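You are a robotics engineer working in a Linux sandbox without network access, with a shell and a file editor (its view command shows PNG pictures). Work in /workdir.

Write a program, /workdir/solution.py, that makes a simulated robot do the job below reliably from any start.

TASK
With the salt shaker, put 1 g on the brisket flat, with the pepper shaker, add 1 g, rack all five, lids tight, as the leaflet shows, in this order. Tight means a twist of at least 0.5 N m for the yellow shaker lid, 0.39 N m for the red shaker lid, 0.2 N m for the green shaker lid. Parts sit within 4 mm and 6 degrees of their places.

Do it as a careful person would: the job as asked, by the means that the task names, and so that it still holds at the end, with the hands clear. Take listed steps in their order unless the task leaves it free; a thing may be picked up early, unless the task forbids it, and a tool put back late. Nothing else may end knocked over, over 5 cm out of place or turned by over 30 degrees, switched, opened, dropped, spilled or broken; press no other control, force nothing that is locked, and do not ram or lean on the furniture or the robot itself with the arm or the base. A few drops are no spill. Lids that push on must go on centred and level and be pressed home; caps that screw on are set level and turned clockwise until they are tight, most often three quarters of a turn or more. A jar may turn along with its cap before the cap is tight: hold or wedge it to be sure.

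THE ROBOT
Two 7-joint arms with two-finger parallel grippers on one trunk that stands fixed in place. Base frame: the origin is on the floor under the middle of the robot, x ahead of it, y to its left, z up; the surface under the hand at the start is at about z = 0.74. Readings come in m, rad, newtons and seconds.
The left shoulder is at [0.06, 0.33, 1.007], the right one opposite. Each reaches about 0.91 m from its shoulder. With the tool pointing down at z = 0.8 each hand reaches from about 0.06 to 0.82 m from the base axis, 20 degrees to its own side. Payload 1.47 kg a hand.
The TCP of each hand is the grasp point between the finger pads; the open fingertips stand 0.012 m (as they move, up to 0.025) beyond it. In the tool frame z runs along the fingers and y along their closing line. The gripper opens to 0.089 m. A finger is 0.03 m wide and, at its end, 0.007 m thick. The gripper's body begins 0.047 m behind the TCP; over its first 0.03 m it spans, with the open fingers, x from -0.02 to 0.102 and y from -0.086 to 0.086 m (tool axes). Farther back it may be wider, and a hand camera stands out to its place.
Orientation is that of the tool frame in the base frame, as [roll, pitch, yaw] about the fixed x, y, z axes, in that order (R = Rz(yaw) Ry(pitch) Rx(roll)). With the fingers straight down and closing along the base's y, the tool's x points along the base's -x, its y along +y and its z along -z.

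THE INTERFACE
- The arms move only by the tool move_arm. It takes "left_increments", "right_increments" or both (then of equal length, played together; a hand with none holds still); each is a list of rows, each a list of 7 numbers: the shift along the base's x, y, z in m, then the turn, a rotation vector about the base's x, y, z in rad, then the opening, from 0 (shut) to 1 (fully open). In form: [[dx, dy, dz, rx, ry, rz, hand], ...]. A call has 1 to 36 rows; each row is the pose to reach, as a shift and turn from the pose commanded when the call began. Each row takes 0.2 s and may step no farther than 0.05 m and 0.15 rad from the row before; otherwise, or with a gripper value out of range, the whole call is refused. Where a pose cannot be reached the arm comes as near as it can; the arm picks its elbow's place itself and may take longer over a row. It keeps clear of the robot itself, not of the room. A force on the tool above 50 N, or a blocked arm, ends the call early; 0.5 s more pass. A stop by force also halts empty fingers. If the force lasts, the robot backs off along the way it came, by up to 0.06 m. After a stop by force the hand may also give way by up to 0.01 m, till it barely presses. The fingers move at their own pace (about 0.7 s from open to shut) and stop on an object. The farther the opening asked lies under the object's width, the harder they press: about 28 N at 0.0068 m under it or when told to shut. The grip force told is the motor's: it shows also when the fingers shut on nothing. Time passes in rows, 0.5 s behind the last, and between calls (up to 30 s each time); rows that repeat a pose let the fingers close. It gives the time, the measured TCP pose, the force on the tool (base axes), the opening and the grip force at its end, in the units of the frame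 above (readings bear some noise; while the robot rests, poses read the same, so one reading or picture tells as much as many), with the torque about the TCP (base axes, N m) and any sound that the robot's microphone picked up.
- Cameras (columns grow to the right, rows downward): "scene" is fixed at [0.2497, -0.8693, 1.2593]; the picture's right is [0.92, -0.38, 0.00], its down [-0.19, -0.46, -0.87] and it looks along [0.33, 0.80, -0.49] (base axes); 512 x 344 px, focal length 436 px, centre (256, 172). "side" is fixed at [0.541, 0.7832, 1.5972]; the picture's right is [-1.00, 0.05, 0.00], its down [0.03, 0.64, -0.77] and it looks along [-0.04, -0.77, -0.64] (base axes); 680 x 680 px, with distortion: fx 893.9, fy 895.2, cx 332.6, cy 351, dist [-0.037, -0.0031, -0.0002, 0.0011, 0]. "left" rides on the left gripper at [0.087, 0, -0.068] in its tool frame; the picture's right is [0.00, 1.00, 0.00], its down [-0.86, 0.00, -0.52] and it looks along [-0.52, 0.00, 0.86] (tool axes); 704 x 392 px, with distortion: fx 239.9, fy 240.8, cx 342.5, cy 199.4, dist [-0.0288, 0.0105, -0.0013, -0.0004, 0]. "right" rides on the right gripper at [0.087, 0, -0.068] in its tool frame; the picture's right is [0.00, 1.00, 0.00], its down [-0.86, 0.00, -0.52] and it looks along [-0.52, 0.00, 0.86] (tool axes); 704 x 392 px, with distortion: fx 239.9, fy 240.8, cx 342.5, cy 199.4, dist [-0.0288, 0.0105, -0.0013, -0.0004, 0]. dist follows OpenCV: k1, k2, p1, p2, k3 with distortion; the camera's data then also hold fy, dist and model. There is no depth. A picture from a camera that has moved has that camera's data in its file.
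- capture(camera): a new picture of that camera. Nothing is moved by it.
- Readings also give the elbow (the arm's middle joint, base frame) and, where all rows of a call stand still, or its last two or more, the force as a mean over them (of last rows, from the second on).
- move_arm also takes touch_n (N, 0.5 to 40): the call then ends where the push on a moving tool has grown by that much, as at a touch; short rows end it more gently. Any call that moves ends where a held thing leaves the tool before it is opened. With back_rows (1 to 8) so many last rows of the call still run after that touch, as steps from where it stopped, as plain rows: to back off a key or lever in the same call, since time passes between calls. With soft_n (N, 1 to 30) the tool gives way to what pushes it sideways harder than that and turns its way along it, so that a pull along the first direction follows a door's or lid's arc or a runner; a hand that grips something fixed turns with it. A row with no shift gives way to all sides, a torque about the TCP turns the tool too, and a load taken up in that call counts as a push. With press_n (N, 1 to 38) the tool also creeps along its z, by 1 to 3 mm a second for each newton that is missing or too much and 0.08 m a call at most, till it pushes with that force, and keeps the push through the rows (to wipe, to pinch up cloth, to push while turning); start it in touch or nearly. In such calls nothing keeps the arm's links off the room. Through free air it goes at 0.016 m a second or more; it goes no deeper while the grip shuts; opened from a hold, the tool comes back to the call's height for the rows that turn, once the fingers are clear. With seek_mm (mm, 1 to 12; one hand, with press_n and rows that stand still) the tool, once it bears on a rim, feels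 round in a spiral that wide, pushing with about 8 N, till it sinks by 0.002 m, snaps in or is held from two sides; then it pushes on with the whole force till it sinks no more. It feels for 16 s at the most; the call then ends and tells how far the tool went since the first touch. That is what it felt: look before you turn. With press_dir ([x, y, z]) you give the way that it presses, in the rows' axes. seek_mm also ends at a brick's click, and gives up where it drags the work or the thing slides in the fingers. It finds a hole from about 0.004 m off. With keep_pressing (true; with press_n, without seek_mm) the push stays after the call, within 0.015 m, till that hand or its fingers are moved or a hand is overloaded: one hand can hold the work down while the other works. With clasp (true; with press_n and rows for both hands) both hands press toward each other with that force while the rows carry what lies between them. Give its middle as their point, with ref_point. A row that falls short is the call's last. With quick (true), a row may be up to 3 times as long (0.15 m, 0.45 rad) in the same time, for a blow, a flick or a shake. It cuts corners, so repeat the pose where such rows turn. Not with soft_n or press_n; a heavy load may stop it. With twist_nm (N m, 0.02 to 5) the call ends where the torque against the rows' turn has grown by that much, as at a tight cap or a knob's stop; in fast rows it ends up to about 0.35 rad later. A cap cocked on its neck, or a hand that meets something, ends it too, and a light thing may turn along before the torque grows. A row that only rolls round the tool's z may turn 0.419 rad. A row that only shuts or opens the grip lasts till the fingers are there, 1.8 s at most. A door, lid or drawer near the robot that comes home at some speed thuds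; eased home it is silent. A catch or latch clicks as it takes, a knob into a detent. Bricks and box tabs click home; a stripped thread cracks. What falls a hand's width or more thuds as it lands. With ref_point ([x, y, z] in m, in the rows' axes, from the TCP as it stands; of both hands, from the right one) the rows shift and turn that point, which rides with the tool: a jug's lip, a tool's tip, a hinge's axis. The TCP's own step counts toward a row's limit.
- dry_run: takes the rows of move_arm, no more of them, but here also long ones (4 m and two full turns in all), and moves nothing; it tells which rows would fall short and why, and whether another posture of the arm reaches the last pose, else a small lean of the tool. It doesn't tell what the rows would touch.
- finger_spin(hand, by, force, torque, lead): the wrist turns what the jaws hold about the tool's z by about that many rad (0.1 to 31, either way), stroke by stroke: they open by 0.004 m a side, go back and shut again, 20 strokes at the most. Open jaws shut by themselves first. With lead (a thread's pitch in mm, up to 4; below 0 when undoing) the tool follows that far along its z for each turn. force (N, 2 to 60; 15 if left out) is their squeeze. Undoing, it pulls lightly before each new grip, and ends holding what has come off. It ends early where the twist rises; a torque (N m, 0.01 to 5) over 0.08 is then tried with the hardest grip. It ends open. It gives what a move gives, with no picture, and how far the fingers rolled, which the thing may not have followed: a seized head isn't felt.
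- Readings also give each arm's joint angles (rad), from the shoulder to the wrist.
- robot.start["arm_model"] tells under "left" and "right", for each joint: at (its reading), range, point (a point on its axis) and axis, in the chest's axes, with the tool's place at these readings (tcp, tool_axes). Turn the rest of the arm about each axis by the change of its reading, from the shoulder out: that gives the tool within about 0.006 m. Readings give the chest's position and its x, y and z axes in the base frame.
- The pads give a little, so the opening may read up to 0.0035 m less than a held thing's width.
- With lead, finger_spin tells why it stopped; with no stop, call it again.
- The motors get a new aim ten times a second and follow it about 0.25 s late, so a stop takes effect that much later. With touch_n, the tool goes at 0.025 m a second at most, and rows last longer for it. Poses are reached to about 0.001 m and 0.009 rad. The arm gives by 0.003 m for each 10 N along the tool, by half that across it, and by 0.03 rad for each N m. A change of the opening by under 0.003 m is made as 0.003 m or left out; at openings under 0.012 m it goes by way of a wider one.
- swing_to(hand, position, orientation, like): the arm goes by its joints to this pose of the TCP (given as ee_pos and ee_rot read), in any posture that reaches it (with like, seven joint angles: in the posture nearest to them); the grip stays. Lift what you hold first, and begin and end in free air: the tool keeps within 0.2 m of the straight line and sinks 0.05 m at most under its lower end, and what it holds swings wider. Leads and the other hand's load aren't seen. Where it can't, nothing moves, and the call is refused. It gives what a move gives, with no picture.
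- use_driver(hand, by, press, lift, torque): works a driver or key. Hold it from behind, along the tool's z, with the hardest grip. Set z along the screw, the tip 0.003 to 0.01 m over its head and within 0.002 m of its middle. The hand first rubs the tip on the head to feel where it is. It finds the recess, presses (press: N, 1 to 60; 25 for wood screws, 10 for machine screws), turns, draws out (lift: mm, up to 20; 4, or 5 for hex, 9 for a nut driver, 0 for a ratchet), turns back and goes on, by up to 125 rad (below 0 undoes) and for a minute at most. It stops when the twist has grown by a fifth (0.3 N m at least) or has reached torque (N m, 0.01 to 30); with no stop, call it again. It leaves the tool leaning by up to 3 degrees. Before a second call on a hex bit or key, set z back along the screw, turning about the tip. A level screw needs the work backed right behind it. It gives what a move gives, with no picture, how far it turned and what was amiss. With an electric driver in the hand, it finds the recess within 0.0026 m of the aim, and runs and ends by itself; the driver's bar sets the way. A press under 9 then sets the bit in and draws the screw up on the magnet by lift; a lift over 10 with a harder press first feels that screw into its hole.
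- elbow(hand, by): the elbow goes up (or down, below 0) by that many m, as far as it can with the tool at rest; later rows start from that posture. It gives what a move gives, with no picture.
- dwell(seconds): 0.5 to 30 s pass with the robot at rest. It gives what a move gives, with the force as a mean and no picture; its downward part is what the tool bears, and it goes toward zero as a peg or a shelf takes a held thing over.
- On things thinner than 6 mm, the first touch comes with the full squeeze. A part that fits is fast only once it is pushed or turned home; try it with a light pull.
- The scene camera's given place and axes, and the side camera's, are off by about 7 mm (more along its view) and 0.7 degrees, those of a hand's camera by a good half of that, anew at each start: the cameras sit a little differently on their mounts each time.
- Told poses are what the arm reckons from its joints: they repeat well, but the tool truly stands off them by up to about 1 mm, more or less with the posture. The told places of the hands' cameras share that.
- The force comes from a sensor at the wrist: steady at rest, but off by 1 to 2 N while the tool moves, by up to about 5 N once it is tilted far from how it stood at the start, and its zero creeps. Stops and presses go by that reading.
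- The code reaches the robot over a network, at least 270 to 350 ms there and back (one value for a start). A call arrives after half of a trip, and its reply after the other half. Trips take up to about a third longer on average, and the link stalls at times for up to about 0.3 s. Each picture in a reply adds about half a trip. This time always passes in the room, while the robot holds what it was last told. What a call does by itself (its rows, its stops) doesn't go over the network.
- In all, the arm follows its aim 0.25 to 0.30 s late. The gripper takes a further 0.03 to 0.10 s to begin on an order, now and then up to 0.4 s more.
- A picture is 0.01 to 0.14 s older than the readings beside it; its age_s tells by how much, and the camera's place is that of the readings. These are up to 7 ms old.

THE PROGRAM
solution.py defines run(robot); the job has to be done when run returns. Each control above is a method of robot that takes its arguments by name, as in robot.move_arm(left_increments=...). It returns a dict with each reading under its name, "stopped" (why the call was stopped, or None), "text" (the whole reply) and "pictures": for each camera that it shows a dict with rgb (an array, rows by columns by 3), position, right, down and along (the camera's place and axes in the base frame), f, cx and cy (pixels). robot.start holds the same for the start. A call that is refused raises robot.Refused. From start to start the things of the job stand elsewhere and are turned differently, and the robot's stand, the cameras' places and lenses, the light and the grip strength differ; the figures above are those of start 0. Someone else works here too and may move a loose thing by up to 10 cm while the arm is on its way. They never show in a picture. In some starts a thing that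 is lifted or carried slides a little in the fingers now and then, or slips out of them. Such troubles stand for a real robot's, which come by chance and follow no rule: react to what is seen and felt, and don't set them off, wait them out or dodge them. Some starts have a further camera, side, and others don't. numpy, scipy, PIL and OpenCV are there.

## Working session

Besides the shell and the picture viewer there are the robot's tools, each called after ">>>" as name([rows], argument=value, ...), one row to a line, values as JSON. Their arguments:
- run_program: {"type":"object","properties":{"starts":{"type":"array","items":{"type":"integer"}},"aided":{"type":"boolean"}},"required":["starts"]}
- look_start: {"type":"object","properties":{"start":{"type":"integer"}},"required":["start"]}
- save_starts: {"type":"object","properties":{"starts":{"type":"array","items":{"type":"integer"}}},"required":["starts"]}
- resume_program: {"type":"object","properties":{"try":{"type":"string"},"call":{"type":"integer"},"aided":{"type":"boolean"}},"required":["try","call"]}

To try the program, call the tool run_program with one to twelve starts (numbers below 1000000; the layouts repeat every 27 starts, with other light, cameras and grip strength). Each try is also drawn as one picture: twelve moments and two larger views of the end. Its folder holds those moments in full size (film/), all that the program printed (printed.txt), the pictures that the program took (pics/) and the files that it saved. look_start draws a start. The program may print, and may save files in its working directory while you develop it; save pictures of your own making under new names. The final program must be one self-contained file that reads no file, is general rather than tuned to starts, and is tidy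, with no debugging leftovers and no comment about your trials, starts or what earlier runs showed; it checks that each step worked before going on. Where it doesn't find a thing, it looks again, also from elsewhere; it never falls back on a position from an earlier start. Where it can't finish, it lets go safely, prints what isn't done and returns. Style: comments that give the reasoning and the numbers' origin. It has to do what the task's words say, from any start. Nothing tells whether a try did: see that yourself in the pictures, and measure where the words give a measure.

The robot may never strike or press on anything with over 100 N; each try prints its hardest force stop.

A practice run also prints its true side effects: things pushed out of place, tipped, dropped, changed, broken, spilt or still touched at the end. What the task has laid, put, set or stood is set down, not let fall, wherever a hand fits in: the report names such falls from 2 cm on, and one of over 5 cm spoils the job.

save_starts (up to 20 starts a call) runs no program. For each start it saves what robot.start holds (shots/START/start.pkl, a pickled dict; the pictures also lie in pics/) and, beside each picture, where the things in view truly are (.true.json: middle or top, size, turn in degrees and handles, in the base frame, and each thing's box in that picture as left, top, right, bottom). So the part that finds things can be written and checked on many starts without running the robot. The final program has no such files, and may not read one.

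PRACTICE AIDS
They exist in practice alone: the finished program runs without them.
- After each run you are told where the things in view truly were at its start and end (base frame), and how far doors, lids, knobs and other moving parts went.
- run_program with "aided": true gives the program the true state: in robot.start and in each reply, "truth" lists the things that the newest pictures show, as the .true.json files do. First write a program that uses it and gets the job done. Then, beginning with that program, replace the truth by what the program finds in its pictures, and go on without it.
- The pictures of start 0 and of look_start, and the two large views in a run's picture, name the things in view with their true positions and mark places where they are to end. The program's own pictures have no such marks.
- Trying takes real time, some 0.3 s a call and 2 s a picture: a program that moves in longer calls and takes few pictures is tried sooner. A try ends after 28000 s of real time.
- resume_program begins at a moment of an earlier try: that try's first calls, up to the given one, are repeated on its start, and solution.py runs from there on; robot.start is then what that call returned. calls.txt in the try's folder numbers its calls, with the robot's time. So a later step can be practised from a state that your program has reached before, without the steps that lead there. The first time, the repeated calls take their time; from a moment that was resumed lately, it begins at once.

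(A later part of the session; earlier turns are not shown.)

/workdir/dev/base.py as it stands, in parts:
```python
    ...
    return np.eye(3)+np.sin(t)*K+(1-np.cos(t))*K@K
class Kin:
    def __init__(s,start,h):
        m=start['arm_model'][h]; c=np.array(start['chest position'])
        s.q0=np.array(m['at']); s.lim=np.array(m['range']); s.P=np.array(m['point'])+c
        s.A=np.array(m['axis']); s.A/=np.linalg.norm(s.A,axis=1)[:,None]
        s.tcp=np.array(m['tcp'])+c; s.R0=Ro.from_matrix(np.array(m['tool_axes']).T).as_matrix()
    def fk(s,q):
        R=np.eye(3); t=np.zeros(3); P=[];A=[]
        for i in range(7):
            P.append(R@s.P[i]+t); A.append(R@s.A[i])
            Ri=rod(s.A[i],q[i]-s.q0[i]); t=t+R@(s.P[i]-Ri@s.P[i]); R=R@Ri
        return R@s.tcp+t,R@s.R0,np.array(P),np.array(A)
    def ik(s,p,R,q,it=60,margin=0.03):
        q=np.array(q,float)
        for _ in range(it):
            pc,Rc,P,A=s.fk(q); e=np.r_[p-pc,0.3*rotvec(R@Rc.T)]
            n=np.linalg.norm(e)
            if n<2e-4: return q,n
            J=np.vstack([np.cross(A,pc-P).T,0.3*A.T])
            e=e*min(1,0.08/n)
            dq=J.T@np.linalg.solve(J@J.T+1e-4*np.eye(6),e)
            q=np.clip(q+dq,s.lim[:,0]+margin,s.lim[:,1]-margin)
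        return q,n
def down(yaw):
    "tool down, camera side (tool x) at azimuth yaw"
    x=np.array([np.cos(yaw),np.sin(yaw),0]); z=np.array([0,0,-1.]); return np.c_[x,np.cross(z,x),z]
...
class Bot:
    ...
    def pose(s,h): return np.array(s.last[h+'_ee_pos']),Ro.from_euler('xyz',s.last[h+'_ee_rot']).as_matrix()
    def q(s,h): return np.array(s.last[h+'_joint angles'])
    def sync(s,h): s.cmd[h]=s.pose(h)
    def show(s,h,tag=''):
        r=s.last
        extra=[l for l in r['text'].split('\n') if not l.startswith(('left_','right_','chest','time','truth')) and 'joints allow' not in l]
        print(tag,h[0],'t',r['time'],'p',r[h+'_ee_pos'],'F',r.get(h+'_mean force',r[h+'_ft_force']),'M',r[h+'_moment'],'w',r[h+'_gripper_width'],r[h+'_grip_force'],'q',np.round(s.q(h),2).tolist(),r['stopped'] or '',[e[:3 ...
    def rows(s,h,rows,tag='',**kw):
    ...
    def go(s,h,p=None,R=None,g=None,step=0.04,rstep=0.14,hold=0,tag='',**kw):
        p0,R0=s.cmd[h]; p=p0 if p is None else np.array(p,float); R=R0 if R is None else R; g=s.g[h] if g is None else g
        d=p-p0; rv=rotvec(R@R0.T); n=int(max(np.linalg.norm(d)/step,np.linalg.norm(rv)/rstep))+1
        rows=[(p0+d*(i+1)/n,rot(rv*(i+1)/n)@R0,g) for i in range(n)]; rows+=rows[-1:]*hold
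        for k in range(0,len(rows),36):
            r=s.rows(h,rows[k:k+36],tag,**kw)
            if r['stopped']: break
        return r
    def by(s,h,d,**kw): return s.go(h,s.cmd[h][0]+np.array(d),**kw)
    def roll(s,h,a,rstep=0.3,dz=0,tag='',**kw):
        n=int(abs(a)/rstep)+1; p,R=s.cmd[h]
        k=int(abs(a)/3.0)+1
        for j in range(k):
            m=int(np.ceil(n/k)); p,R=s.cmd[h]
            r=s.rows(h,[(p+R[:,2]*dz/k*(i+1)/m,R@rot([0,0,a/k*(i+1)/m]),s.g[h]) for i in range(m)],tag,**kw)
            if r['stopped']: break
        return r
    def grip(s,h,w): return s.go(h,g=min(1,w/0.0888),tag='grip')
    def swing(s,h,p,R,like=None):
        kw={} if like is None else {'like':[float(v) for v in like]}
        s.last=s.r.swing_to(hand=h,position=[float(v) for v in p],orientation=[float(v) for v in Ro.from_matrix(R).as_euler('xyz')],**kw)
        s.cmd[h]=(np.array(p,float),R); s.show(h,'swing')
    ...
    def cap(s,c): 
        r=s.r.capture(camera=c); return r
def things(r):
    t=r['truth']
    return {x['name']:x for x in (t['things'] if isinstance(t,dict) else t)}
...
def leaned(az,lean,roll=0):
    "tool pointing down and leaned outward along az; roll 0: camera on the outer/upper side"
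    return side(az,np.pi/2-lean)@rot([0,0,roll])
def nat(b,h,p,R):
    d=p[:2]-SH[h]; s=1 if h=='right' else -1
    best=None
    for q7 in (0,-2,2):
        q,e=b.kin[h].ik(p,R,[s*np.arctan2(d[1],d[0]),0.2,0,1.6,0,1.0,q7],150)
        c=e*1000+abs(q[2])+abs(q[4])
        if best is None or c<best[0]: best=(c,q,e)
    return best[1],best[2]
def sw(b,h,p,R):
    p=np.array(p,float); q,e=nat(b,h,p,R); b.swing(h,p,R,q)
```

View /workdir/v/a.png

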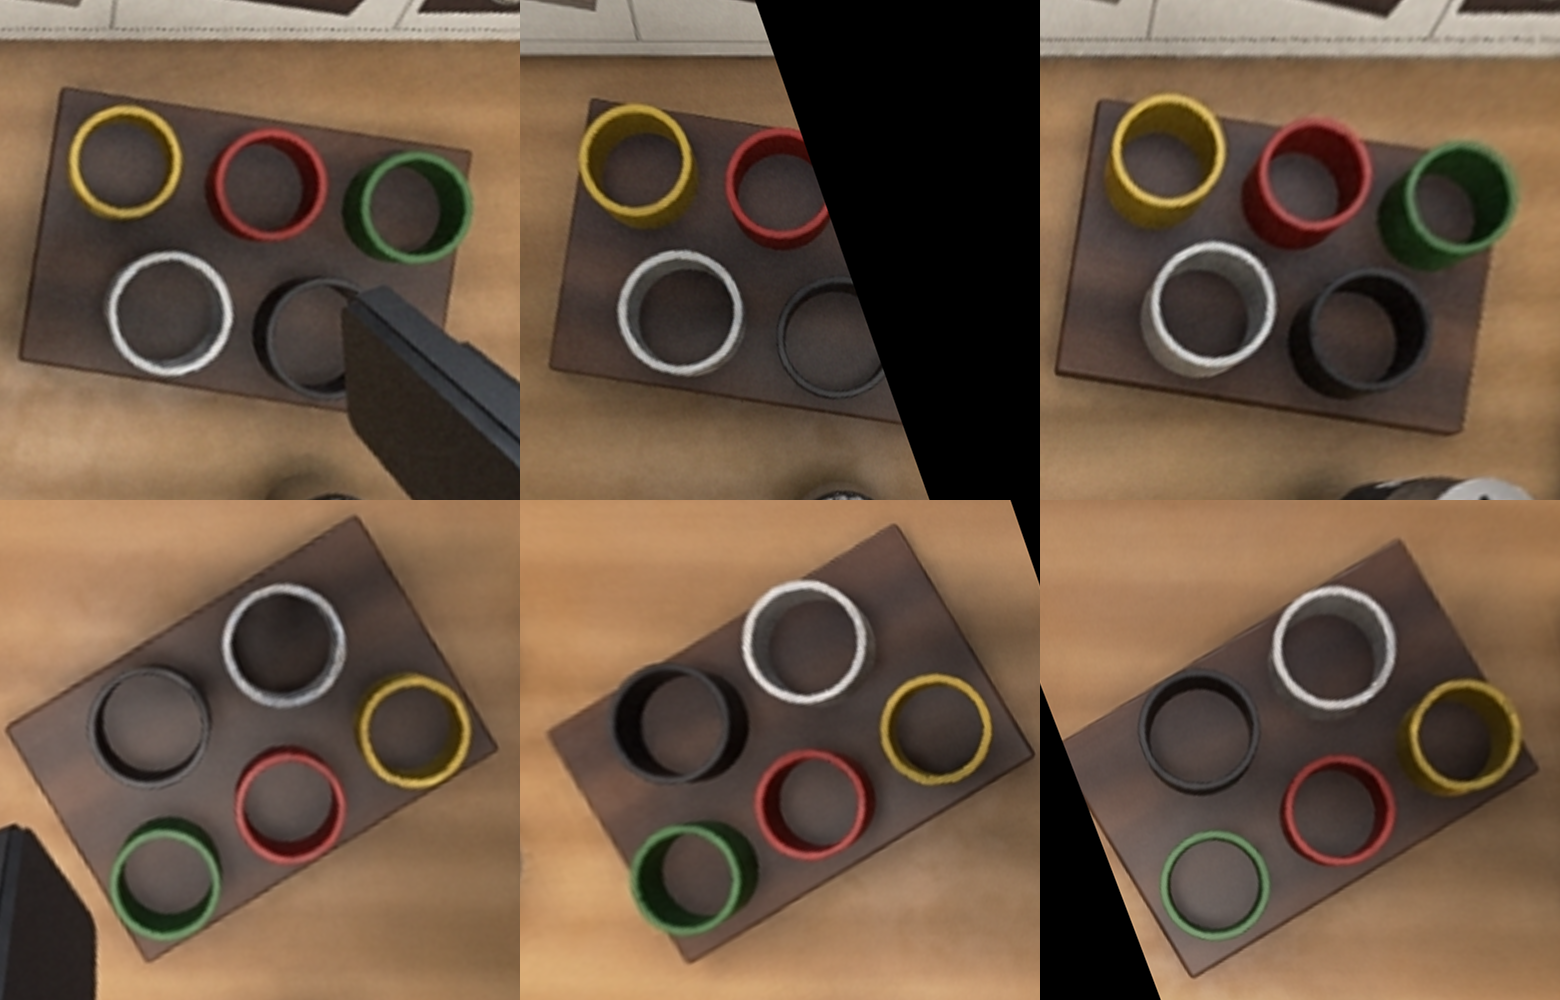

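```bash
cd /workdir/dev; python3 - <<'E'
s=open('base.py').read()
s=s.replace("class Kin:","LOG=[]\ndef log(*a):\n    if not LOG: LOG.append(open('log.txt','w'))\n    print(*a,file=LOG[0],flush=True)\nclass Kin:")
s=s.replace("        print(tag,h[0],'t'","        log(tag,h[0],'t'")
s=s.replace("'q',np.round(s.q(h),2).tolist(),","('q',np.round(s.q(h),2).tolist()) if tag=='swing' else '',")
s+='''
RING={'yellow':(-0.074,0.0355),'red':(0,0.0355),'green':(0.074,0.0355),'white':(-0.041,-0.0355),'black':(0.041,-0.0355)}
JAR={'yellow':'garlic shaker','red':'paprika shaker','green':'thyme shaker','white':'salt shaker','black':'pepper shaker'}
def ring(T,c):
    t=T['spice caddy']; a=np.radians(t['yaw']); u,v=RING[c]
    return np.array(t['centre'][:2])+[u*np.cos(a)-v*np.sin(a),u*np.sin(a)+v*np.cos(a)]
def tell(b,*names):
    T=things(b.last)
    log('   T',[(n[:6],T[n]['centre'],T[n]['yaw'],T[n]['tilt'],T[n]['foot_top_z']) for n in names if n in T])
'''
open('base.py','w').write(s)
E
cat > e4.py <<'E'
def run(robot):
    b=Bot(robot); r=np.radians; T=things(robot.start); h='left'
    b.swing('right',[0.35,-0.5,1.05],leaned(0,r(10)),nat(b,'right',np.array([0.35,-0.5,1.05]),leaned(0,r(10)))[0])
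    j=np.array(T['paprika shaker']['centre']); l=np.array(T['red shaker lid']['centre']); g=ring(T,'red')
    R=down(r(-40))
    sw(b,h,[j[0],j[1],0.95],R); b.cap(h)
    b.go(h,[j[0],j[1],0.83],g=0.75,hold=2); b.grip(h,0); b.cap(h)
    b.go(h,[j[0],j[1],0.95]); b.go(h,[g[0],g[1],0.95]);b.go(h,[g[0],g[1],0.875],hold=2); b.cap(h)
    rr=b.go(h,[g[0],g[1],0.83],step=0.005,touch_n=4); tell(b,'paprika shaker','spice caddy')
    if b.pose(h)[0][2]>0.855:
        b.go(h,hold=5,press_n=10,seek_mm=4); tell(b,'paprika shaker','spice caddy')
        b.go(h,b.cmd[h][0]-[0,0,0.03],step=0.005,touch_n=4)
    tell(b,'paprika shaker','spice caddy')
    for f in (2,15,35):
        b.go(h,hold=6,press_n=f)
        b.roll(h,0.4,rstep=0.07,press_n=f); tell(b,'paprika shaker','spice caddy')
    b.grip(h,0.058); b.by(h,[0,0,0.1]); tell(b,'paprika shaker','spice caddy')
    j=np.array(things(b.last)['paprika shaker']['centre'])
    R=down(r(0))
    b.go(h,[l[0],l[1],0.9],R,g=0.72); b.cap(h)
    b.go(h,[l[0],l[1],0.78]); b.go(h,[l[0],l[1],0.75],step=0.004,touch_n=3); b.by(h,[0,0,0.004]); b.grip(h,0); b.cap(h)
    b.go(h,[l[0],l[1],0.93]); b.go(h,[j[0],j[1],0.93],down(r(40))); b.go(h,[j[0],j[1],0.89],hold=2); b.cap(h); tell(b,'paprika shaker','red shaker lid')
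    b.go(h,[j[0],j[1],0.85],step=0.003,touch_n=3); tell(b,'paprika shaker','red shaker lid')
    for k in range(8):
        b.roll(h,0.45,rstep=0.2,press_n=6); tell(b,'paprika shaker','red shaker lid')
    b.cap(h); b.cap('scene')
E
cat base.py e4.py > ../solution.py
```

```text
(no output)
```

>>> run_program(starts=[14], aided=true)

```text
start 14: the program ran to its end; ended at 72 s after 41 calls; force stops 0; side effects: se paprika/cap is still touched; picture: runs/011_start14/film.png
truly, at the start (base frame, m): salt shaker middle [0.421, -0.143, 0.787], turned -10.0 degrees; brisket flat middle [0.559, -0.391, 0.761]; pepper shaker middle [0.397, 0.08, 0.787], turned -67.0 degrees; spice caddy middle [0.605, -0.118, 0.757], turned 121.0 degrees; garlic shaker middle [0.47, 0.219, 0.79], turned -156.0 degrees; paprika shaker middle [0.644, 0.069, 0.79], turned -101.0 degrees; thyme shaker middle [0.812, 0.164, 0.79], turned 158.0 degrees; white shaker lid middle [0.536, 0.065, 0.748], turned -96.0 degrees; black shaker lid middle [0.574, 0.169, 0.748], turned -102.0 degrees; yellow shaker lid middle [0.74, 0.189, 0.748], turned -95.0 degrees; red shaker lid middle [0.649, 0.175, 0.748], turned -96.0 degrees; green shaker lid middle [0.757, 0.091, 0.748], turned -93.0 degrees; skewer crown middle [0.615, 0.38, 0.757], turned -90.0 degrees; steel skewer middle [0.715, 0.306, 0.818], turned -90.0 degrees; steel skewer middle [0.715, 0.368, 0.818], turned -90.0 degrees; small sheet pan middle [0.566, -0.389, 0.749], turned -85.0 degrees
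truly, at the end (base frame, m): salt shaker middle [0.421, -0.143, 0.787], turned -10.0 degrees; brisket flat middle [0.559, -0.391, 0.761]; pepper shaker middle [0.397, 0.08, 0.787], turned -67.0 degrees; spice caddy middle [0.605, -0.118, 0.757], turned 121.0 degrees; garlic shaker middle [0.47, 0.219, 0.79], turned -156.0 degrees; paprika shaker middle [0.575, -0.137, 0.802], turned 175.0 degrees; thyme shaker middle [0.812, 0.164, 0.79], turned 158.0 degrees; white shaker lid middle [0.536, 0.065, 0.748], turned -96.0 degrees; black shaker lid middle [0.574, 0.169, 0.748], turned -102.0 degrees; yellow shaker lid middle [0.74, 0.189, 0.748], turned -95.0 degrees; red shaker lid middle [0.575, -0.136, 0.849], turned 95.0 degrees; green shaker lid middle [0.757, 0.091, 0.748], turned -93.0 degrees; small sheet pan middle [0.566, -0.389, 0.749], turned -85.0 degrees; leaflet middle [0.896, -0.15, 0.873], turned -90.0 degrees; charcoal basket middle [0.432, -0.655, 0.77], turned 0.0 degrees; charcoal briquette middle [0.398, -0.787, 0.754], turned -87.0 degrees
```

```bash
cd /workdir; cut -c1-330 runs/011*/log.txt
```

```text
swing r t 3.2 p [0.3497, -0.5, 1.05] F [0.0, 0.3, 0.0] M [-0.06, 0.01, -0.01] w 0.0888 0.0 ('q', [-0.6, -0.62, 0.0, 2.4, 0.1, 1.22, -0.62])  
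swing l t 6.8 p [0.6441, 0.0684, 0.9496] F [0.1, 0.2, -0.5] M [-0.04, 0.02, -0.01] w 0.0888 0.1 ('q', [0.41, 0.63, 0.02, 1.22, -0.02, 1.3, -0.27])  
 l t 9.4 p [0.6439, 0.0689, 0.8301] F [0.32, 0.26, -0.36] M [-0.05, 0.01, -0.01] w 0.0668 0.1   
grip l t 11.5 p [0.6438, 0.069, 0.8301] F [0.07, 0.32, -0.25] M [-0.08, 0.02, -0.01] w 0.0432 27.8   
 l t 13.8 p [0.6445, 0.0692, 0.9504] F [-0.2, 0.4, -0.3] M [-0.06, -0.03, -0.01] w 0.0428 27.3   
 l t 16.2 p [0.5747, -0.1366, 0.9495] F [0.0, 0.2, -1.0] M [-0.04, 0.0, -0.01] w 0.0424 26.1   
 l t 17.9 p [0.5738, -0.1364, 0.8752] F [0.44, -0.07, -1.34] M [-0.01, 0.04, 0.0] w 0.0424 25.4   
 l t 21.1 p [0.5748, -0.1368, 0.8429] F [0.1, 0.3, 0.0] M [-0.09, -0.04, 0.0] w 0.0424 25.9  stopped in row 9 (left hand): the force on the tool changed by as much as was asked; the commanded pose now lies on the row's line, as far along as the tool got ["stopped in row 9 (left hand): the force on the tool changed by as much as 
   T [('paprik', [0.575, -0.137, 0.802], -111.0, 0, [0.752, 0.852]), ('spice ', [0.605, -0.118, 0.757], 121.0, 0, [0.74, 0.774])]
   T [('paprik', [0.575, -0.137, 0.802], -111.0, 0, [0.752, 0.852]), ('spice ', [0.605, -0.118, 0.757], 121.0, 0, [0.74, 0.774])]
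 l t 23.4 p [0.5748, -0.1369, 0.8429] F [-0.34, 0.68, 1.4] M [-0.09, -0.04, 0.01] w 0.0424 25.6   
 l t 25.7 p [0.5748, -0.1364, 0.8428] F [-0.3, 0.8, 2.3] M [-0.01, -0.06, -0.02] w 0.0424 26.3   
   T [('paprik', [0.575, -0.137, 0.802], -134.0, 0, [0.752, 0.852]), ('spice ', [0.605, -0.118, 0.757], 121.0, 0, [0.74, 0.774])]
 l t 27.9 p [0.5751, -0.1372, 0.8428] F [-2.6, 3.55, 11.97] M [0.05, 0.15, -0.01] w 0.0424 25.9   
 l t 30.0 p [0.5753, -0.1366, 0.8427] F [-3.5, 4.3, 14.3] M [0.03, 0.21, 0.19] w 0.0424 25.6   
   T [('paprik', [0.575, -0.137, 0.802], -157.0, 1, [0.752, 0.853]), ('spice ', [0.605, -0.118, 0.757], 121.0, 0, [0.74, 0.774])]
 l t 32.3 p [0.5761, -0.1399, 0.8267] F [-5.24, 4.74, 23.46] M [0.02, 0.19, 0.06] w 0.0424 26.1   
 l t 34.5 p [0.5739, -0.1414, 0.8076] F [-8.1, 3.2, 24.2] M [0.16, 0.35, 0.3] w 0.0444 27.7   
   T [('paprik', [0.576, -0.137, 0.802], -172.0, 0, [0.752, 0.852]), ('spice ', [0.605, -0.118, 0.757], 121.0, 0, [0.74, 0.774])]
grip l t 36.6 p [0.5734, -0.1412, 0.8076] F [0.2, 0.42, 0.15] M [-0.08, 0.02, -0.01] w 0.0576 0.1   
 l t 38.1 p [0.5746, -0.1359, 0.886] F [0.1, -0.2, -1.0] M [0.05, 0.02, -0.01] w 0.0576 0.1   
   T [('paprik', [0.575, -0.136, 0.802], -173.0, 0, [0.752, 0.852]), ('spice ', [0.605, -0.118, 0.757], 121.0, 0, [0.74, 0.774])]
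 l t 41.8 p [0.6494, 0.1798, 0.8802] F [-0.3, 0.0, -0.3] M [0.0, -0.03, 0.0] w 0.0636 0.1   
 l t 44.0 p [0.6499, 0.1796, 0.7607] F [0.0, 0.4, 0.2] M [-0.05, 0.01, 0.0] w 0.0636 0.0   
 l t 45.3 p [0.6497, 0.1796, 0.7603] F [-0.4, 0.0, 1.1] M [0.06, -0.01, 0.02] w 0.064 0.2  stopped in row 2 (left hand): the force on the tool changed by as much as was asked; the commanded pose now lies on the row's line, as far along as the tool got ["stopped in row 2 (left hand): the force on the tool changed by as much as wa
 l t 46.4 p [0.6497, 0.1799, 0.7643] F [0.2, 0.3, -0.1] M [-0.04, 0.04, -0.01] w 0.0636 0.0   
grip l t 48.4 p [0.6498, 0.1799, 0.7642] F [0.21, 0.24, -0.13] M [-0.03, 0.02, 0.0] w 0.0476 27.4   
 l t 50.8 p [0.6486, 0.1757, 0.9298] F [-0.1, 0.3, -0.2] M [-0.04, 0.0, 0.0] w 0.0476 27.9   
 l t 53.3 p [0.5762, -0.1346, 0.9308] F [0.1, 0.6, 0.2] M [-0.08, -0.01, -0.01] w 0.0472 27.3   
 l t 54.9 p [0.5756, -0.1349, 0.8897] F [0.14, 0.07, -0.05] M [-0.03, -0.01, 0.0] w 0.0472 27.3   
   T [('paprik', [0.575, -0.136, 0.802], -173.0, 0, [0.752, 0.852]), ('red sh', [0.575, -0.135, 0.874], -59.0, 1, [0.866, 0.883])]
 l t 58.4 p [0.5746, -0.1355, 0.866] F [0.0, 0.2, 0.5] M [-0.09, -0.01, 0.0] w 0.0472 27.3  stopped in row 10 (left hand): the force on the tool changed by as much as was asked; the commanded pose now lies on the row's line, as far along as the tool got ["stopped in row 10 (left hand): the force on the tool changed by as much as
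   T [('paprik', [0.575, -0.136, 0.802], -173.0, 1, [0.752, 0.852]), ('red sh', [0.574, -0.136, 0.851], -59.0, 1, [0.842, 0.86])]
 l t 59.9 p [0.5752, -0.1365, 0.8657] F [-1.2, 0.5, 6.0] M [-0.03, 0.21, -0.02] w 0.0472 27.3   
   T [('paprik', [0.575, -0.137, 0.802], -179.0, 0, [0.752, 0.852]), ('red sh', [0.575, -0.137, 0.851], -85.0, 0, [0.842, 0.859])]
 l t 61.4 p [0.5751, -0.1365, 0.8656] F [-1.2, 0.8, 6.6] M [0.0, 0.16, -0.01] w 0.0472 27.6   
   T [('paprik', [0.575, -0.137, 0.802], -179.0, 1, [0.752, 0.852]), ('red sh', [0.575, -0.137, 0.85], -111.0, 1, [0.842, 0.859])]
 l t 62.9 p [0.575, -0.136, 0.8654] F [-0.4, 0.3, 5.1] M [-0.01, 0.17, 0.01] w 0.0472 27.3   
   T [('paprik', [0.575, -0.137, 0.802], 180.0, 1, [0.752, 0.853]), ('red sh', [0.574, -0.136, 0.85], -136.0, 1, [0.841, 0.859])]
 l t 64.5 p [0.575, -0.1361, 0.8652] F [-1.0, 0.0, 5.2] M [0.09, 0.16, 0.02] w 0.0472 27.9   
   T [('paprik', [0.575, -0.137, 0.802], 179.0, 1, [0.752, 0.853]), ('red sh', [0.575, -0.137, 0.85], -162.0, 1, [0.841, 0.859])]
 l t 66.1 p [0.5747, -0.1358, 0.8653] F [-1.4, 0.3, 5.8] M [0.05, 0.22, 0.01] w 0.0472 27.7   
   T [('paprik', [0.575, -0.137, 0.802], 178.0, 1, [0.752, 0.853]), ('red sh', [0.575, -0.136, 0.85], 172.0, 1, [0.841, 0.859])]
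 l t 67.8 p [0.5747, -0.1359, 0.865] F [-1.7, 1.9, 5.8] M [0.13, 0.21, 0.02] w 0.0472 27.5   
   T [('paprik', [0.575, -0.137, 0.802], 177.0, 1, [0.752, 0.853]), ('red sh', [0.575, -0.136, 0.85], 147.0, 1, [0.841, 0.859])]
 l t 69.2 p [0.5746, -0.1357, 0.8648] F [-1.6, 2.4, 6.2] M [0.1, 0.25, 0.02] w 0.0472 27.5   
   T [('paprik', [0.575, -0.137, 0.802], 176.0, 1, [0.752, 0.853]), ('red sh', [0.575, -0.136, 0.85], 121.0, 1, [0.841, 0.859])]
 l t 70.7 p [0.5747, -0.1356, 0.8644] F [-0.7, 0.2, 4.9] M [0.09, 0.11, 0.02] w 0.0472 26.9   
   T [('paprik', [0.574, -0.137, 0.802], 175.0, 1, [0.752, 0.853]), ('red sh', [0.575, -0.136, 0.849], 95.0, 1, [0.84, 0.858])]
```

```bash
cd /workdir/dev; python3 - <<'E'
s=open('base.py').read()
s=s.replace("r['stopped'] or '',[e[:300] for e in extra] or '')","(r['stopped'] or '')[:90],[e[:200] for e in extra if not e.startswith('stopped')] or '')")
open('base.py','w').write(s)
E
cat > e4.py <<'E'
def run(robot):
    b=Bot(robot); r=np.radians; h='left'
    def t():
        T=things(b.last); j=T['paprika shaker']; l=T['red shaker lid']; c=T['spice caddy']
        log('      jar',j['yaw'],j['tilt'],'rel',(j['yaw']-l['yaw'])%360,'lid',l['centre'],l['tilt'],'caddy',c['centre'],c['yaw'], 'rpy',b.last[h+'_ee_rot'])
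    b.grip(h,0.056); b.roll(h,-3.0,rstep=0.4); b.grip(h,0); t()
    for k in range(4):
        b.roll(h,0.45,rstep=0.2,press_n=6); t()
    log(b.last['text'][:1500])
    for f in (15,25,35):
        b.go(h,hold=4,press_n=f); b.roll(h,0.3,rstep=0.07,press_n=f); t()
    b.cap(h)
    b.grip(h,0.056); b.by(h,[0,0,0.005],hold=2); b.by(h,[0,0,0.02],hold=2); t()
E
cat base.py e4.py > ../solution.py
```

```text
(no output)
```

>>> resume_program(try="011_start14", call=39, aided=true)

```text
start 14: the program ran to its end; ended at 101 s after 18 calls; force stops 0; side effects: none; picture: runs/012_start14/film.png
truly, at the start (base frame, m): salt shaker middle [0.421, -0.143, 0.787], turned -10.0 degrees; brisket flat middle [0.559, -0.391, 0.761]; pepper shaker middle [0.397, 0.08, 0.787], turned -67.0 degrees; spice caddy middle [0.605, -0.118, 0.757], turned 121.0 degrees; garlic shaker middle [0.47, 0.219, 0.79], turned -156.0 degrees; paprika shaker middle [0.644, 0.069, 0.79], turned -101.0 degrees; thyme shaker middle [0.812, 0.164, 0.79], turned 158.0 degrees; white shaker lid middle [0.536, 0.065, 0.748], turned -96.0 degrees; black shaker lid middle [0.574, 0.169, 0.748], turned -102.0 degrees; yellow shaker lid middle [0.74, 0.189, 0.748], turned -95.0 degrees; red shaker lid middle [0.649, 0.175, 0.748], turned -96.0 degrees; green shaker lid middle [0.757, 0.091, 0.748], turned -93.0 degrees; skewer crown middle [0.615, 0.38, 0.757], turned -90.0 degrees; steel skewer middle [0.715, 0.306, 0.818], turned -90.0 degrees; steel skewer middle [0.715, 0.368, 0.818], turned -90.0 degrees; small sheet pan middle [0.566, -0.389, 0.749], turned -85.0 degrees
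truly, at the end (base frame, m): salt shaker middle [0.421, -0.143, 0.787], turned -10.0 degrees; brisket flat middle [0.559, -0.391, 0.761]; pepper shaker middle [0.397, 0.08, 0.787], turned -67.0 degrees; spice caddy middle [0.606, -0.118, 0.757], turned 121.0 degrees; garlic shaker middle [0.47, 0.219, 0.79], turned -156.0 degrees; paprika shaker middle [0.576, -0.137, 0.802], turned 167.0 degrees; thyme shaker middle [0.812, 0.164, 0.79], turned 158.0 degrees; white shaker lid middle [0.536, 0.065, 0.748], turned -96.0 degrees; black shaker lid middle [0.574, 0.169, 0.748], turned -102.0 degrees; yellow shaker lid middle [0.74, 0.189, 0.748], turned -95.0 degrees; red shaker lid middle [0.576, -0.137, 0.848], turned -60.0 degrees; green shaker lid middle [0.757, 0.091, 0.748], turned -93.0 degrees; small sheet pan middle [0.566, -0.389, 0.749], turned -85.0 degrees; leaflet middle [0.896, -0.15, 0.873], turned -90.0 degrees; charcoal basket middle [0.432, -0.655, 0.77], turned 0.0 degrees; charcoal briquette middle [0.398, -0.787, 0.754], turned -87.0 degrees
```

```bash
cd /workdir; cut -c1-230 runs/012*/log.txt | grep -v '^right\|^chest\|^left_'
```

```text
grip l t 72.4 p [0.5746, -0.1356, 0.8644] F [0.07, 0.16, 0.01] M [-0.02, 0.0, -0.01] w 0.0564 0.1   
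 l t 74.1 p [0.575, -0.1356, 0.8607] F [-0.1, 0.1, 0.1] M [-0.01, -0.02, 0.0] w 0.0564 0.1   
 l t 76.0 p [0.5758, -0.1356, 0.8601] F [-0.1, 0.4, 0.2] M [-0.07, -0.02, 0.0] w 0.0564 0.0   
grip l t 77.8 p [0.5755, -0.1356, 0.8607] F [0.01, 0.37, 0.33] M [-0.08, 0.01, 0.0] w 0.048 28.1   
      jar 175.0 1 rel 80.0 lid [0.574, -0.136, 0.849] 1 caddy [0.605, -0.118, 0.757] 121.0 rpy [3.135, 0.0, 0.099]
 l t 79.2 p [0.5753, -0.1363, 0.8602] F [-1.0, 0.4, 6.0] M [0.02, 0.11, 0.01] w 0.048 27.9   
      jar 171.0 1 rel 102.0 lid [0.574, -0.136, 0.849] 1 caddy [0.605, -0.118, 0.757] 121.0 rpy [3.136, -0.002, -0.349]
 l t 80.7 p [0.5752, -0.1365, 0.8601] F [-1.9, 0.0, 6.5] M [0.1, 0.11, 0.03] w 0.048 27.4   
      jar 170.0 1 rel 126.0 lid [0.574, -0.136, 0.849] 1 caddy [0.605, -0.118, 0.757] 121.0 rpy [3.135, -0.007, -0.801]
 l t 82.2 p [0.5748, -0.1366, 0.8599] F [-1.4, 0.2, 5.0] M [0.03, 0.08, 0.04] w 0.048 27.7   
      jar 169.0 1 rel 152.0 lid [0.574, -0.136, 0.849] 1 caddy [0.605, -0.118, 0.757] 121.0 rpy [3.137, -0.009, -1.257]
 l t 83.7 p [0.5744, -0.1363, 0.8599] F [-2.1, 0.3, 5.3] M [0.03, 0.2, 0.02] w 0.048 27.0   
      jar 168.0 1 rel 176.0 lid [0.574, -0.136, 0.849] 1 caddy [0.605, -0.118, 0.757] 121.0 rpy [3.14, -0.014, -1.703]
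time: 83.7
left joints allow a turn about the tool's z of: [2.269, -4.189]
 l t 85.5 p [0.5744, -0.1368, 0.8597] F [-3.57, 1.75, 12.45] M [0.27, 0.29, 0.04] w 0.048 27.3   
 l t 87.4 p [0.5745, -0.1368, 0.8595] F [-4.5, 1.9, 15.7] M [0.24, 0.3, 0.04] w 0.048 27.6   
      jar 168.0 0 rel 193.0 lid [0.575, -0.136, 0.848] 1 caddy [0.606, -0.118, 0.757] 121.0 rpy [-3.136, -0.012, -2.005]
 l t 89.3 p [0.5751, -0.1376, 0.8591] F [-5.83, 3.35, 22.41] M [0.35, 0.49, 0.01] w 0.048 28.2   
 l t 91.2 p [0.5747, -0.1379, 0.859] F [-4.9, 3.3, 24.1] M [0.33, 0.58, 0.02] w 0.048 27.5   
      jar 168.0 0 rel 210.0 lid [0.576, -0.138, 0.848] 0 caddy [0.606, -0.118, 0.757] 121.0 rpy [-3.131, -0.007, -2.302]
 l t 93.0 p [0.5757, -0.1388, 0.8585] F [-8.38, 7.0, 32.18] M [0.42, 0.6, 0.01] w 0.048 28.0   
 l t 94.9 p [0.5768, -0.1385, 0.8579] F [-8.6, 7.8, 34.2] M [0.3, 0.31, 0.04] w 0.0484 27.7   
      jar 167.0 1 rel 227.0 lid [0.578, -0.138, 0.848] 1 caddy [0.606, -0.118, 0.757] 121.0 rpy [-3.119, 0.007, -2.597]
grip l t 97.5 p [0.5768, -0.1383, 0.8582] F [0.25, 0.26, 0.3] M [-0.01, 0.05, -0.01] w 0.056 0.1   
 l t 99.0 p [0.575, -0.1356, 0.8347] F [0.06, 0.26, -0.21] M [-0.05, 0.05, 0.0] w 0.056 0.1   
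 l t 100.5 p [0.575, -0.1358, 0.8543] F [-0.08, 0.57, 0.3] M [-0.07, -0.01, -0.01] w 0.056 0.1   
      jar 167.0 0 rel 227.0 lid [0.576, -0.137, 0.848] 0 caddy [0.606, -0.118, 0.757] 121.0 rpy [-3.129, 0.0, -2.598]
```

```bash
cd /workdir/dev; cat > e4.py <<'E'
def run(robot):
    b=Bot(robot); r=np.radians; h='left'
    def t():
        T=things(b.last); j=T['paprika shaker']; l=T['red shaker lid']; c=T['spice caddy']
        log('      jar',j['yaw'],j['tilt'],'rel',(j['yaw']-l['yaw'])%360,'lid',l['centre'],l['tilt'],'caddy',c['centre'],c['yaw'], 'rpy',b.last[h+'_ee_rot'])
    b.by(h,[0,0,0.004])
    for k in range(3):
        b.last=robot.finger_spin(hand=h,by=3.0,lead=3); b.show(h,'spin'); t()
    b.sync(h); b.g[h]=b.last[h+'_gripper_width']/0.0888
    b.roll(h,-1.0-1.5+(-b.q(h)[6])*0,rstep=0.4) if False else None
    q7=b.q(h)[6]; log('q7',q7)
    b.roll(h,-(2.4-q7),rstep=0.4); log('q7',b.q(h)[6]); b.grip(h,0); t()
    for f in (6,15,25,35):
        b.go(h,hold=3,press_n=f); b.roll(h,0.45,rstep=0.1,press_n=f); t()
    b.roll(h,0.45,rstep=0.1,press_n=35); t()
    b.cap(h)
E
cat base.py e4.py > ../solution.py
```

```text
(no output)
```

>>> resume_program(try="011_start14", call=39, aided=true)

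```text
start 14: the program ran to its end; ended at 159 s after 17 calls; force stops 0; side effects: se paprika/cap is still touched; picture: runs/013_start14/film.png
truly, at the start (base frame, m): salt shaker middle [0.421, -0.143, 0.787], turned -10.0 degrees; brisket flat middle [0.559, -0.391, 0.761]; pepper shaker middle [0.397, 0.08, 0.787], turned -67.0 degrees; spice caddy middle [0.605, -0.118, 0.757], turned 121.0 degrees; garlic shaker middle [0.47, 0.219, 0.79], turned -156.0 degrees; paprika shaker middle [0.644, 0.069, 0.79], turned -101.0 degrees; thyme shaker middle [0.812, 0.164, 0.79], turned 158.0 degrees; white shaker lid middle [0.536, 0.065, 0.748], turned -96.0 degrees; black shaker lid middle [0.574, 0.169, 0.748], turned -102.0 degrees; yellow shaker lid middle [0.74, 0.189, 0.748], turned -95.0 degrees; red shaker lid middle [0.649, 0.175, 0.748], turned -96.0 degrees; green shaker lid middle [0.757, 0.091, 0.748], turned -93.0 degrees; skewer crown middle [0.615, 0.38, 0.757], turned -90.0 degrees; steel skewer middle [0.715, 0.306, 0.818], turned -90.0 degrees; steel skewer middle [0.715, 0.368, 0.818], turned -90.0 degrees; small sheet pan middle [0.566, -0.389, 0.749], turned -85.0 degrees
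truly, at the end (base frame, m): salt shaker middle [0.421, -0.143, 0.787], turned -10.0 degrees; brisket flat middle [0.559, -0.391, 0.761]; pepper shaker middle [0.397, 0.08, 0.787], turned -67.0 degrees; spice caddy middle [0.606, -0.118, 0.757], turned 121.0 degrees; garlic shaker middle [0.47, 0.219, 0.79], turned -156.0 degrees; paprika shaker middle [0.577, -0.139, 0.802], turned 82.0 degrees; thyme shaker middle [0.812, 0.164, 0.79], turned 158.0 degrees; white shaker lid middle [0.536, 0.065, 0.748], turned -96.0 degrees; black shaker lid middle [0.574, 0.169, 0.748], turned -102.0 degrees; yellow shaker lid middle [0.74, 0.189, 0.748], turned -95.0 degrees; red shaker lid middle [0.578, -0.14, 0.848], turned 170.0 degrees; green shaker lid middle [0.757, 0.091, 0.748], turned -93.0 degrees; small sheet pan middle [0.566, -0.389, 0.749], turned -85.0 degrees; leaflet middle [0.896, -0.15, 0.873], turned -90.0 degrees; charcoal basket middle [0.432, -0.655, 0.77], turned 0.0 degrees; charcoal briquette middle [0.398, -0.787, 0.754], turned -87.0 degrees
```

```bash
cd /workdir; cut -c1-330 runs/013*/log.txt | grep -v '^right\|^chest\|^left_'
```

```text
 l t 71.8 p [0.5746, -0.1353, 0.8645] F [-0.2, -0.5, 0.8] M [-0.1, -0.03, -0.01] w 0.0472 26.9   
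spin l t 94.9 p [0.5729, -0.135, 0.8648] F [0.06, 0.25, -0.17] M [-0.05, -0.02, -0.01] w 0.0708 0.1   ['fingers rolled: 3.002', 'strokes: 3']
      jar 16.0 0 rel 93.0 lid [0.574, -0.137, 0.849] 0 caddy [0.605, -0.118, 0.757] 121.0 rpy [-3.133, -0.009, -2.763]
spin l t 118.5 p [0.5745, -0.1361, 0.8651] F [0.23, 0.22, -0.1] M [-0.02, 0.03, -0.01] w 0.0704 0.1   ['fingers rolled: 3.002', 'strokes: 3']
      jar -131.0 0 rel 117.0 lid [0.574, -0.138, 0.849] 0 caddy [0.605, -0.118, 0.757] 121.0 rpy [-3.14, 0.0, -2.628]
spin l t 134.9 p [0.5733, -0.1349, 0.8653] F [0.2, -0.08, -0.04] M [0.03, 0.01, -0.02] w 0.0708 0.1   ['fingers rolled: 3.002', 'strokes: 2']
      jar 89.0 0 rel 149.0 lid [0.574, -0.136, 0.849] 0 caddy [0.605, -0.118, 0.757] 121.0 rpy [-3.138, -0.002, 2.747]
q7 -2.62
 l t 137.3 p [0.5734, -0.1348, 0.8654] F [-0.4, 0.1, -0.1] M [-0.01, -0.03, -0.02] w 0.0708 0.1   
 l t 139.7 p [0.5736, -0.1351, 0.8645] F [-0.5, 0.6, -0.8] M [-0.08, -0.08, -0.01] w 0.0708 0.0   
q7 2.131
grip l t 141.7 p [0.5735, -0.1354, 0.8655] F [0.11, 0.23, 0.14] M [-0.06, 0.01, -0.01] w 0.048 27.8   
      jar 89.0 0 rel 149.0 lid [0.573, -0.136, 0.849] 0 caddy [0.605, -0.118, 0.757] 121.0 rpy [3.14, 0.005, 1.481]
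 l t 143.4 p [0.5739, -0.1356, 0.8654] F [-0.92, 1.37, 5.36] M [0.06, 0.2, -0.01] w 0.048 27.6   
 l t 145.3 p [0.5737, -0.1363, 0.8654] F [-1.0, 0.4, 6.1] M [-0.02, 0.18, 0.03] w 0.048 28.1   
      jar 86.0 0 rel 172.0 lid [0.573, -0.137, 0.848] 0 caddy [0.605, -0.118, 0.757] 121.0 rpy [3.14, 0.007, 1.037]
 l t 147.0 p [0.5738, -0.1364, 0.8654] F [-1.95, 1.36, 12.17] M [0.15, 0.38, 0.0] w 0.048 28.4   
 l t 148.8 p [0.5741, -0.1363, 0.8652] F [-1.8, 1.5, 14.8] M [0.27, 0.39, -0.01] w 0.048 27.5   
      jar 85.0 0 rel 197.0 lid [0.574, -0.137, 0.848] 0 caddy [0.605, -0.118, 0.757] 121.0 rpy [3.134, 0.007, 0.585]
 l t 150.5 p [0.5749, -0.1367, 0.865] F [-3.97, 3.15, 21.72] M [0.49, 0.48, -0.03] w 0.048 27.9   
 l t 152.4 p [0.5756, -0.137, 0.8644] F [-4.2, 3.9, 23.5] M [0.31, 0.24, 0.0] w 0.048 27.6   
      jar 85.0 0 rel 222.0 lid [0.575, -0.138, 0.848] 0 caddy [0.606, -0.118, 0.757] 121.0 rpy [3.129, -0.009, 0.138]
 l t 154.1 p [0.5769, -0.1379, 0.8642] F [-6.28, 5.93, 31.36] M [0.5, 0.22, -0.06] w 0.048 27.6   
 l t 155.9 p [0.5776, -0.1387, 0.8637] F [-5.8, 5.8, 34.3] M [0.08, 0.11, 0.02] w 0.048 27.9   
      jar 83.0 2 rel 246.0 lid [0.578, -0.139, 0.848] 2 caddy [0.606, -0.118, 0.757] 121.0 rpy [3.13, -0.035, -0.311]
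 l t 158.0 p [0.5774, -0.1395, 0.8631] F [-5.4, 4.7, 33.8] M [-0.05, 0.29, -0.01] w 0.0476 28.1   
      jar 82.0 2 rel 272.0 lid [0.578, -0.14, 0.848] 2 caddy [0.606, -0.118, 0.757] 121.0 rpy [-3.127, -0.038, -0.766]
```

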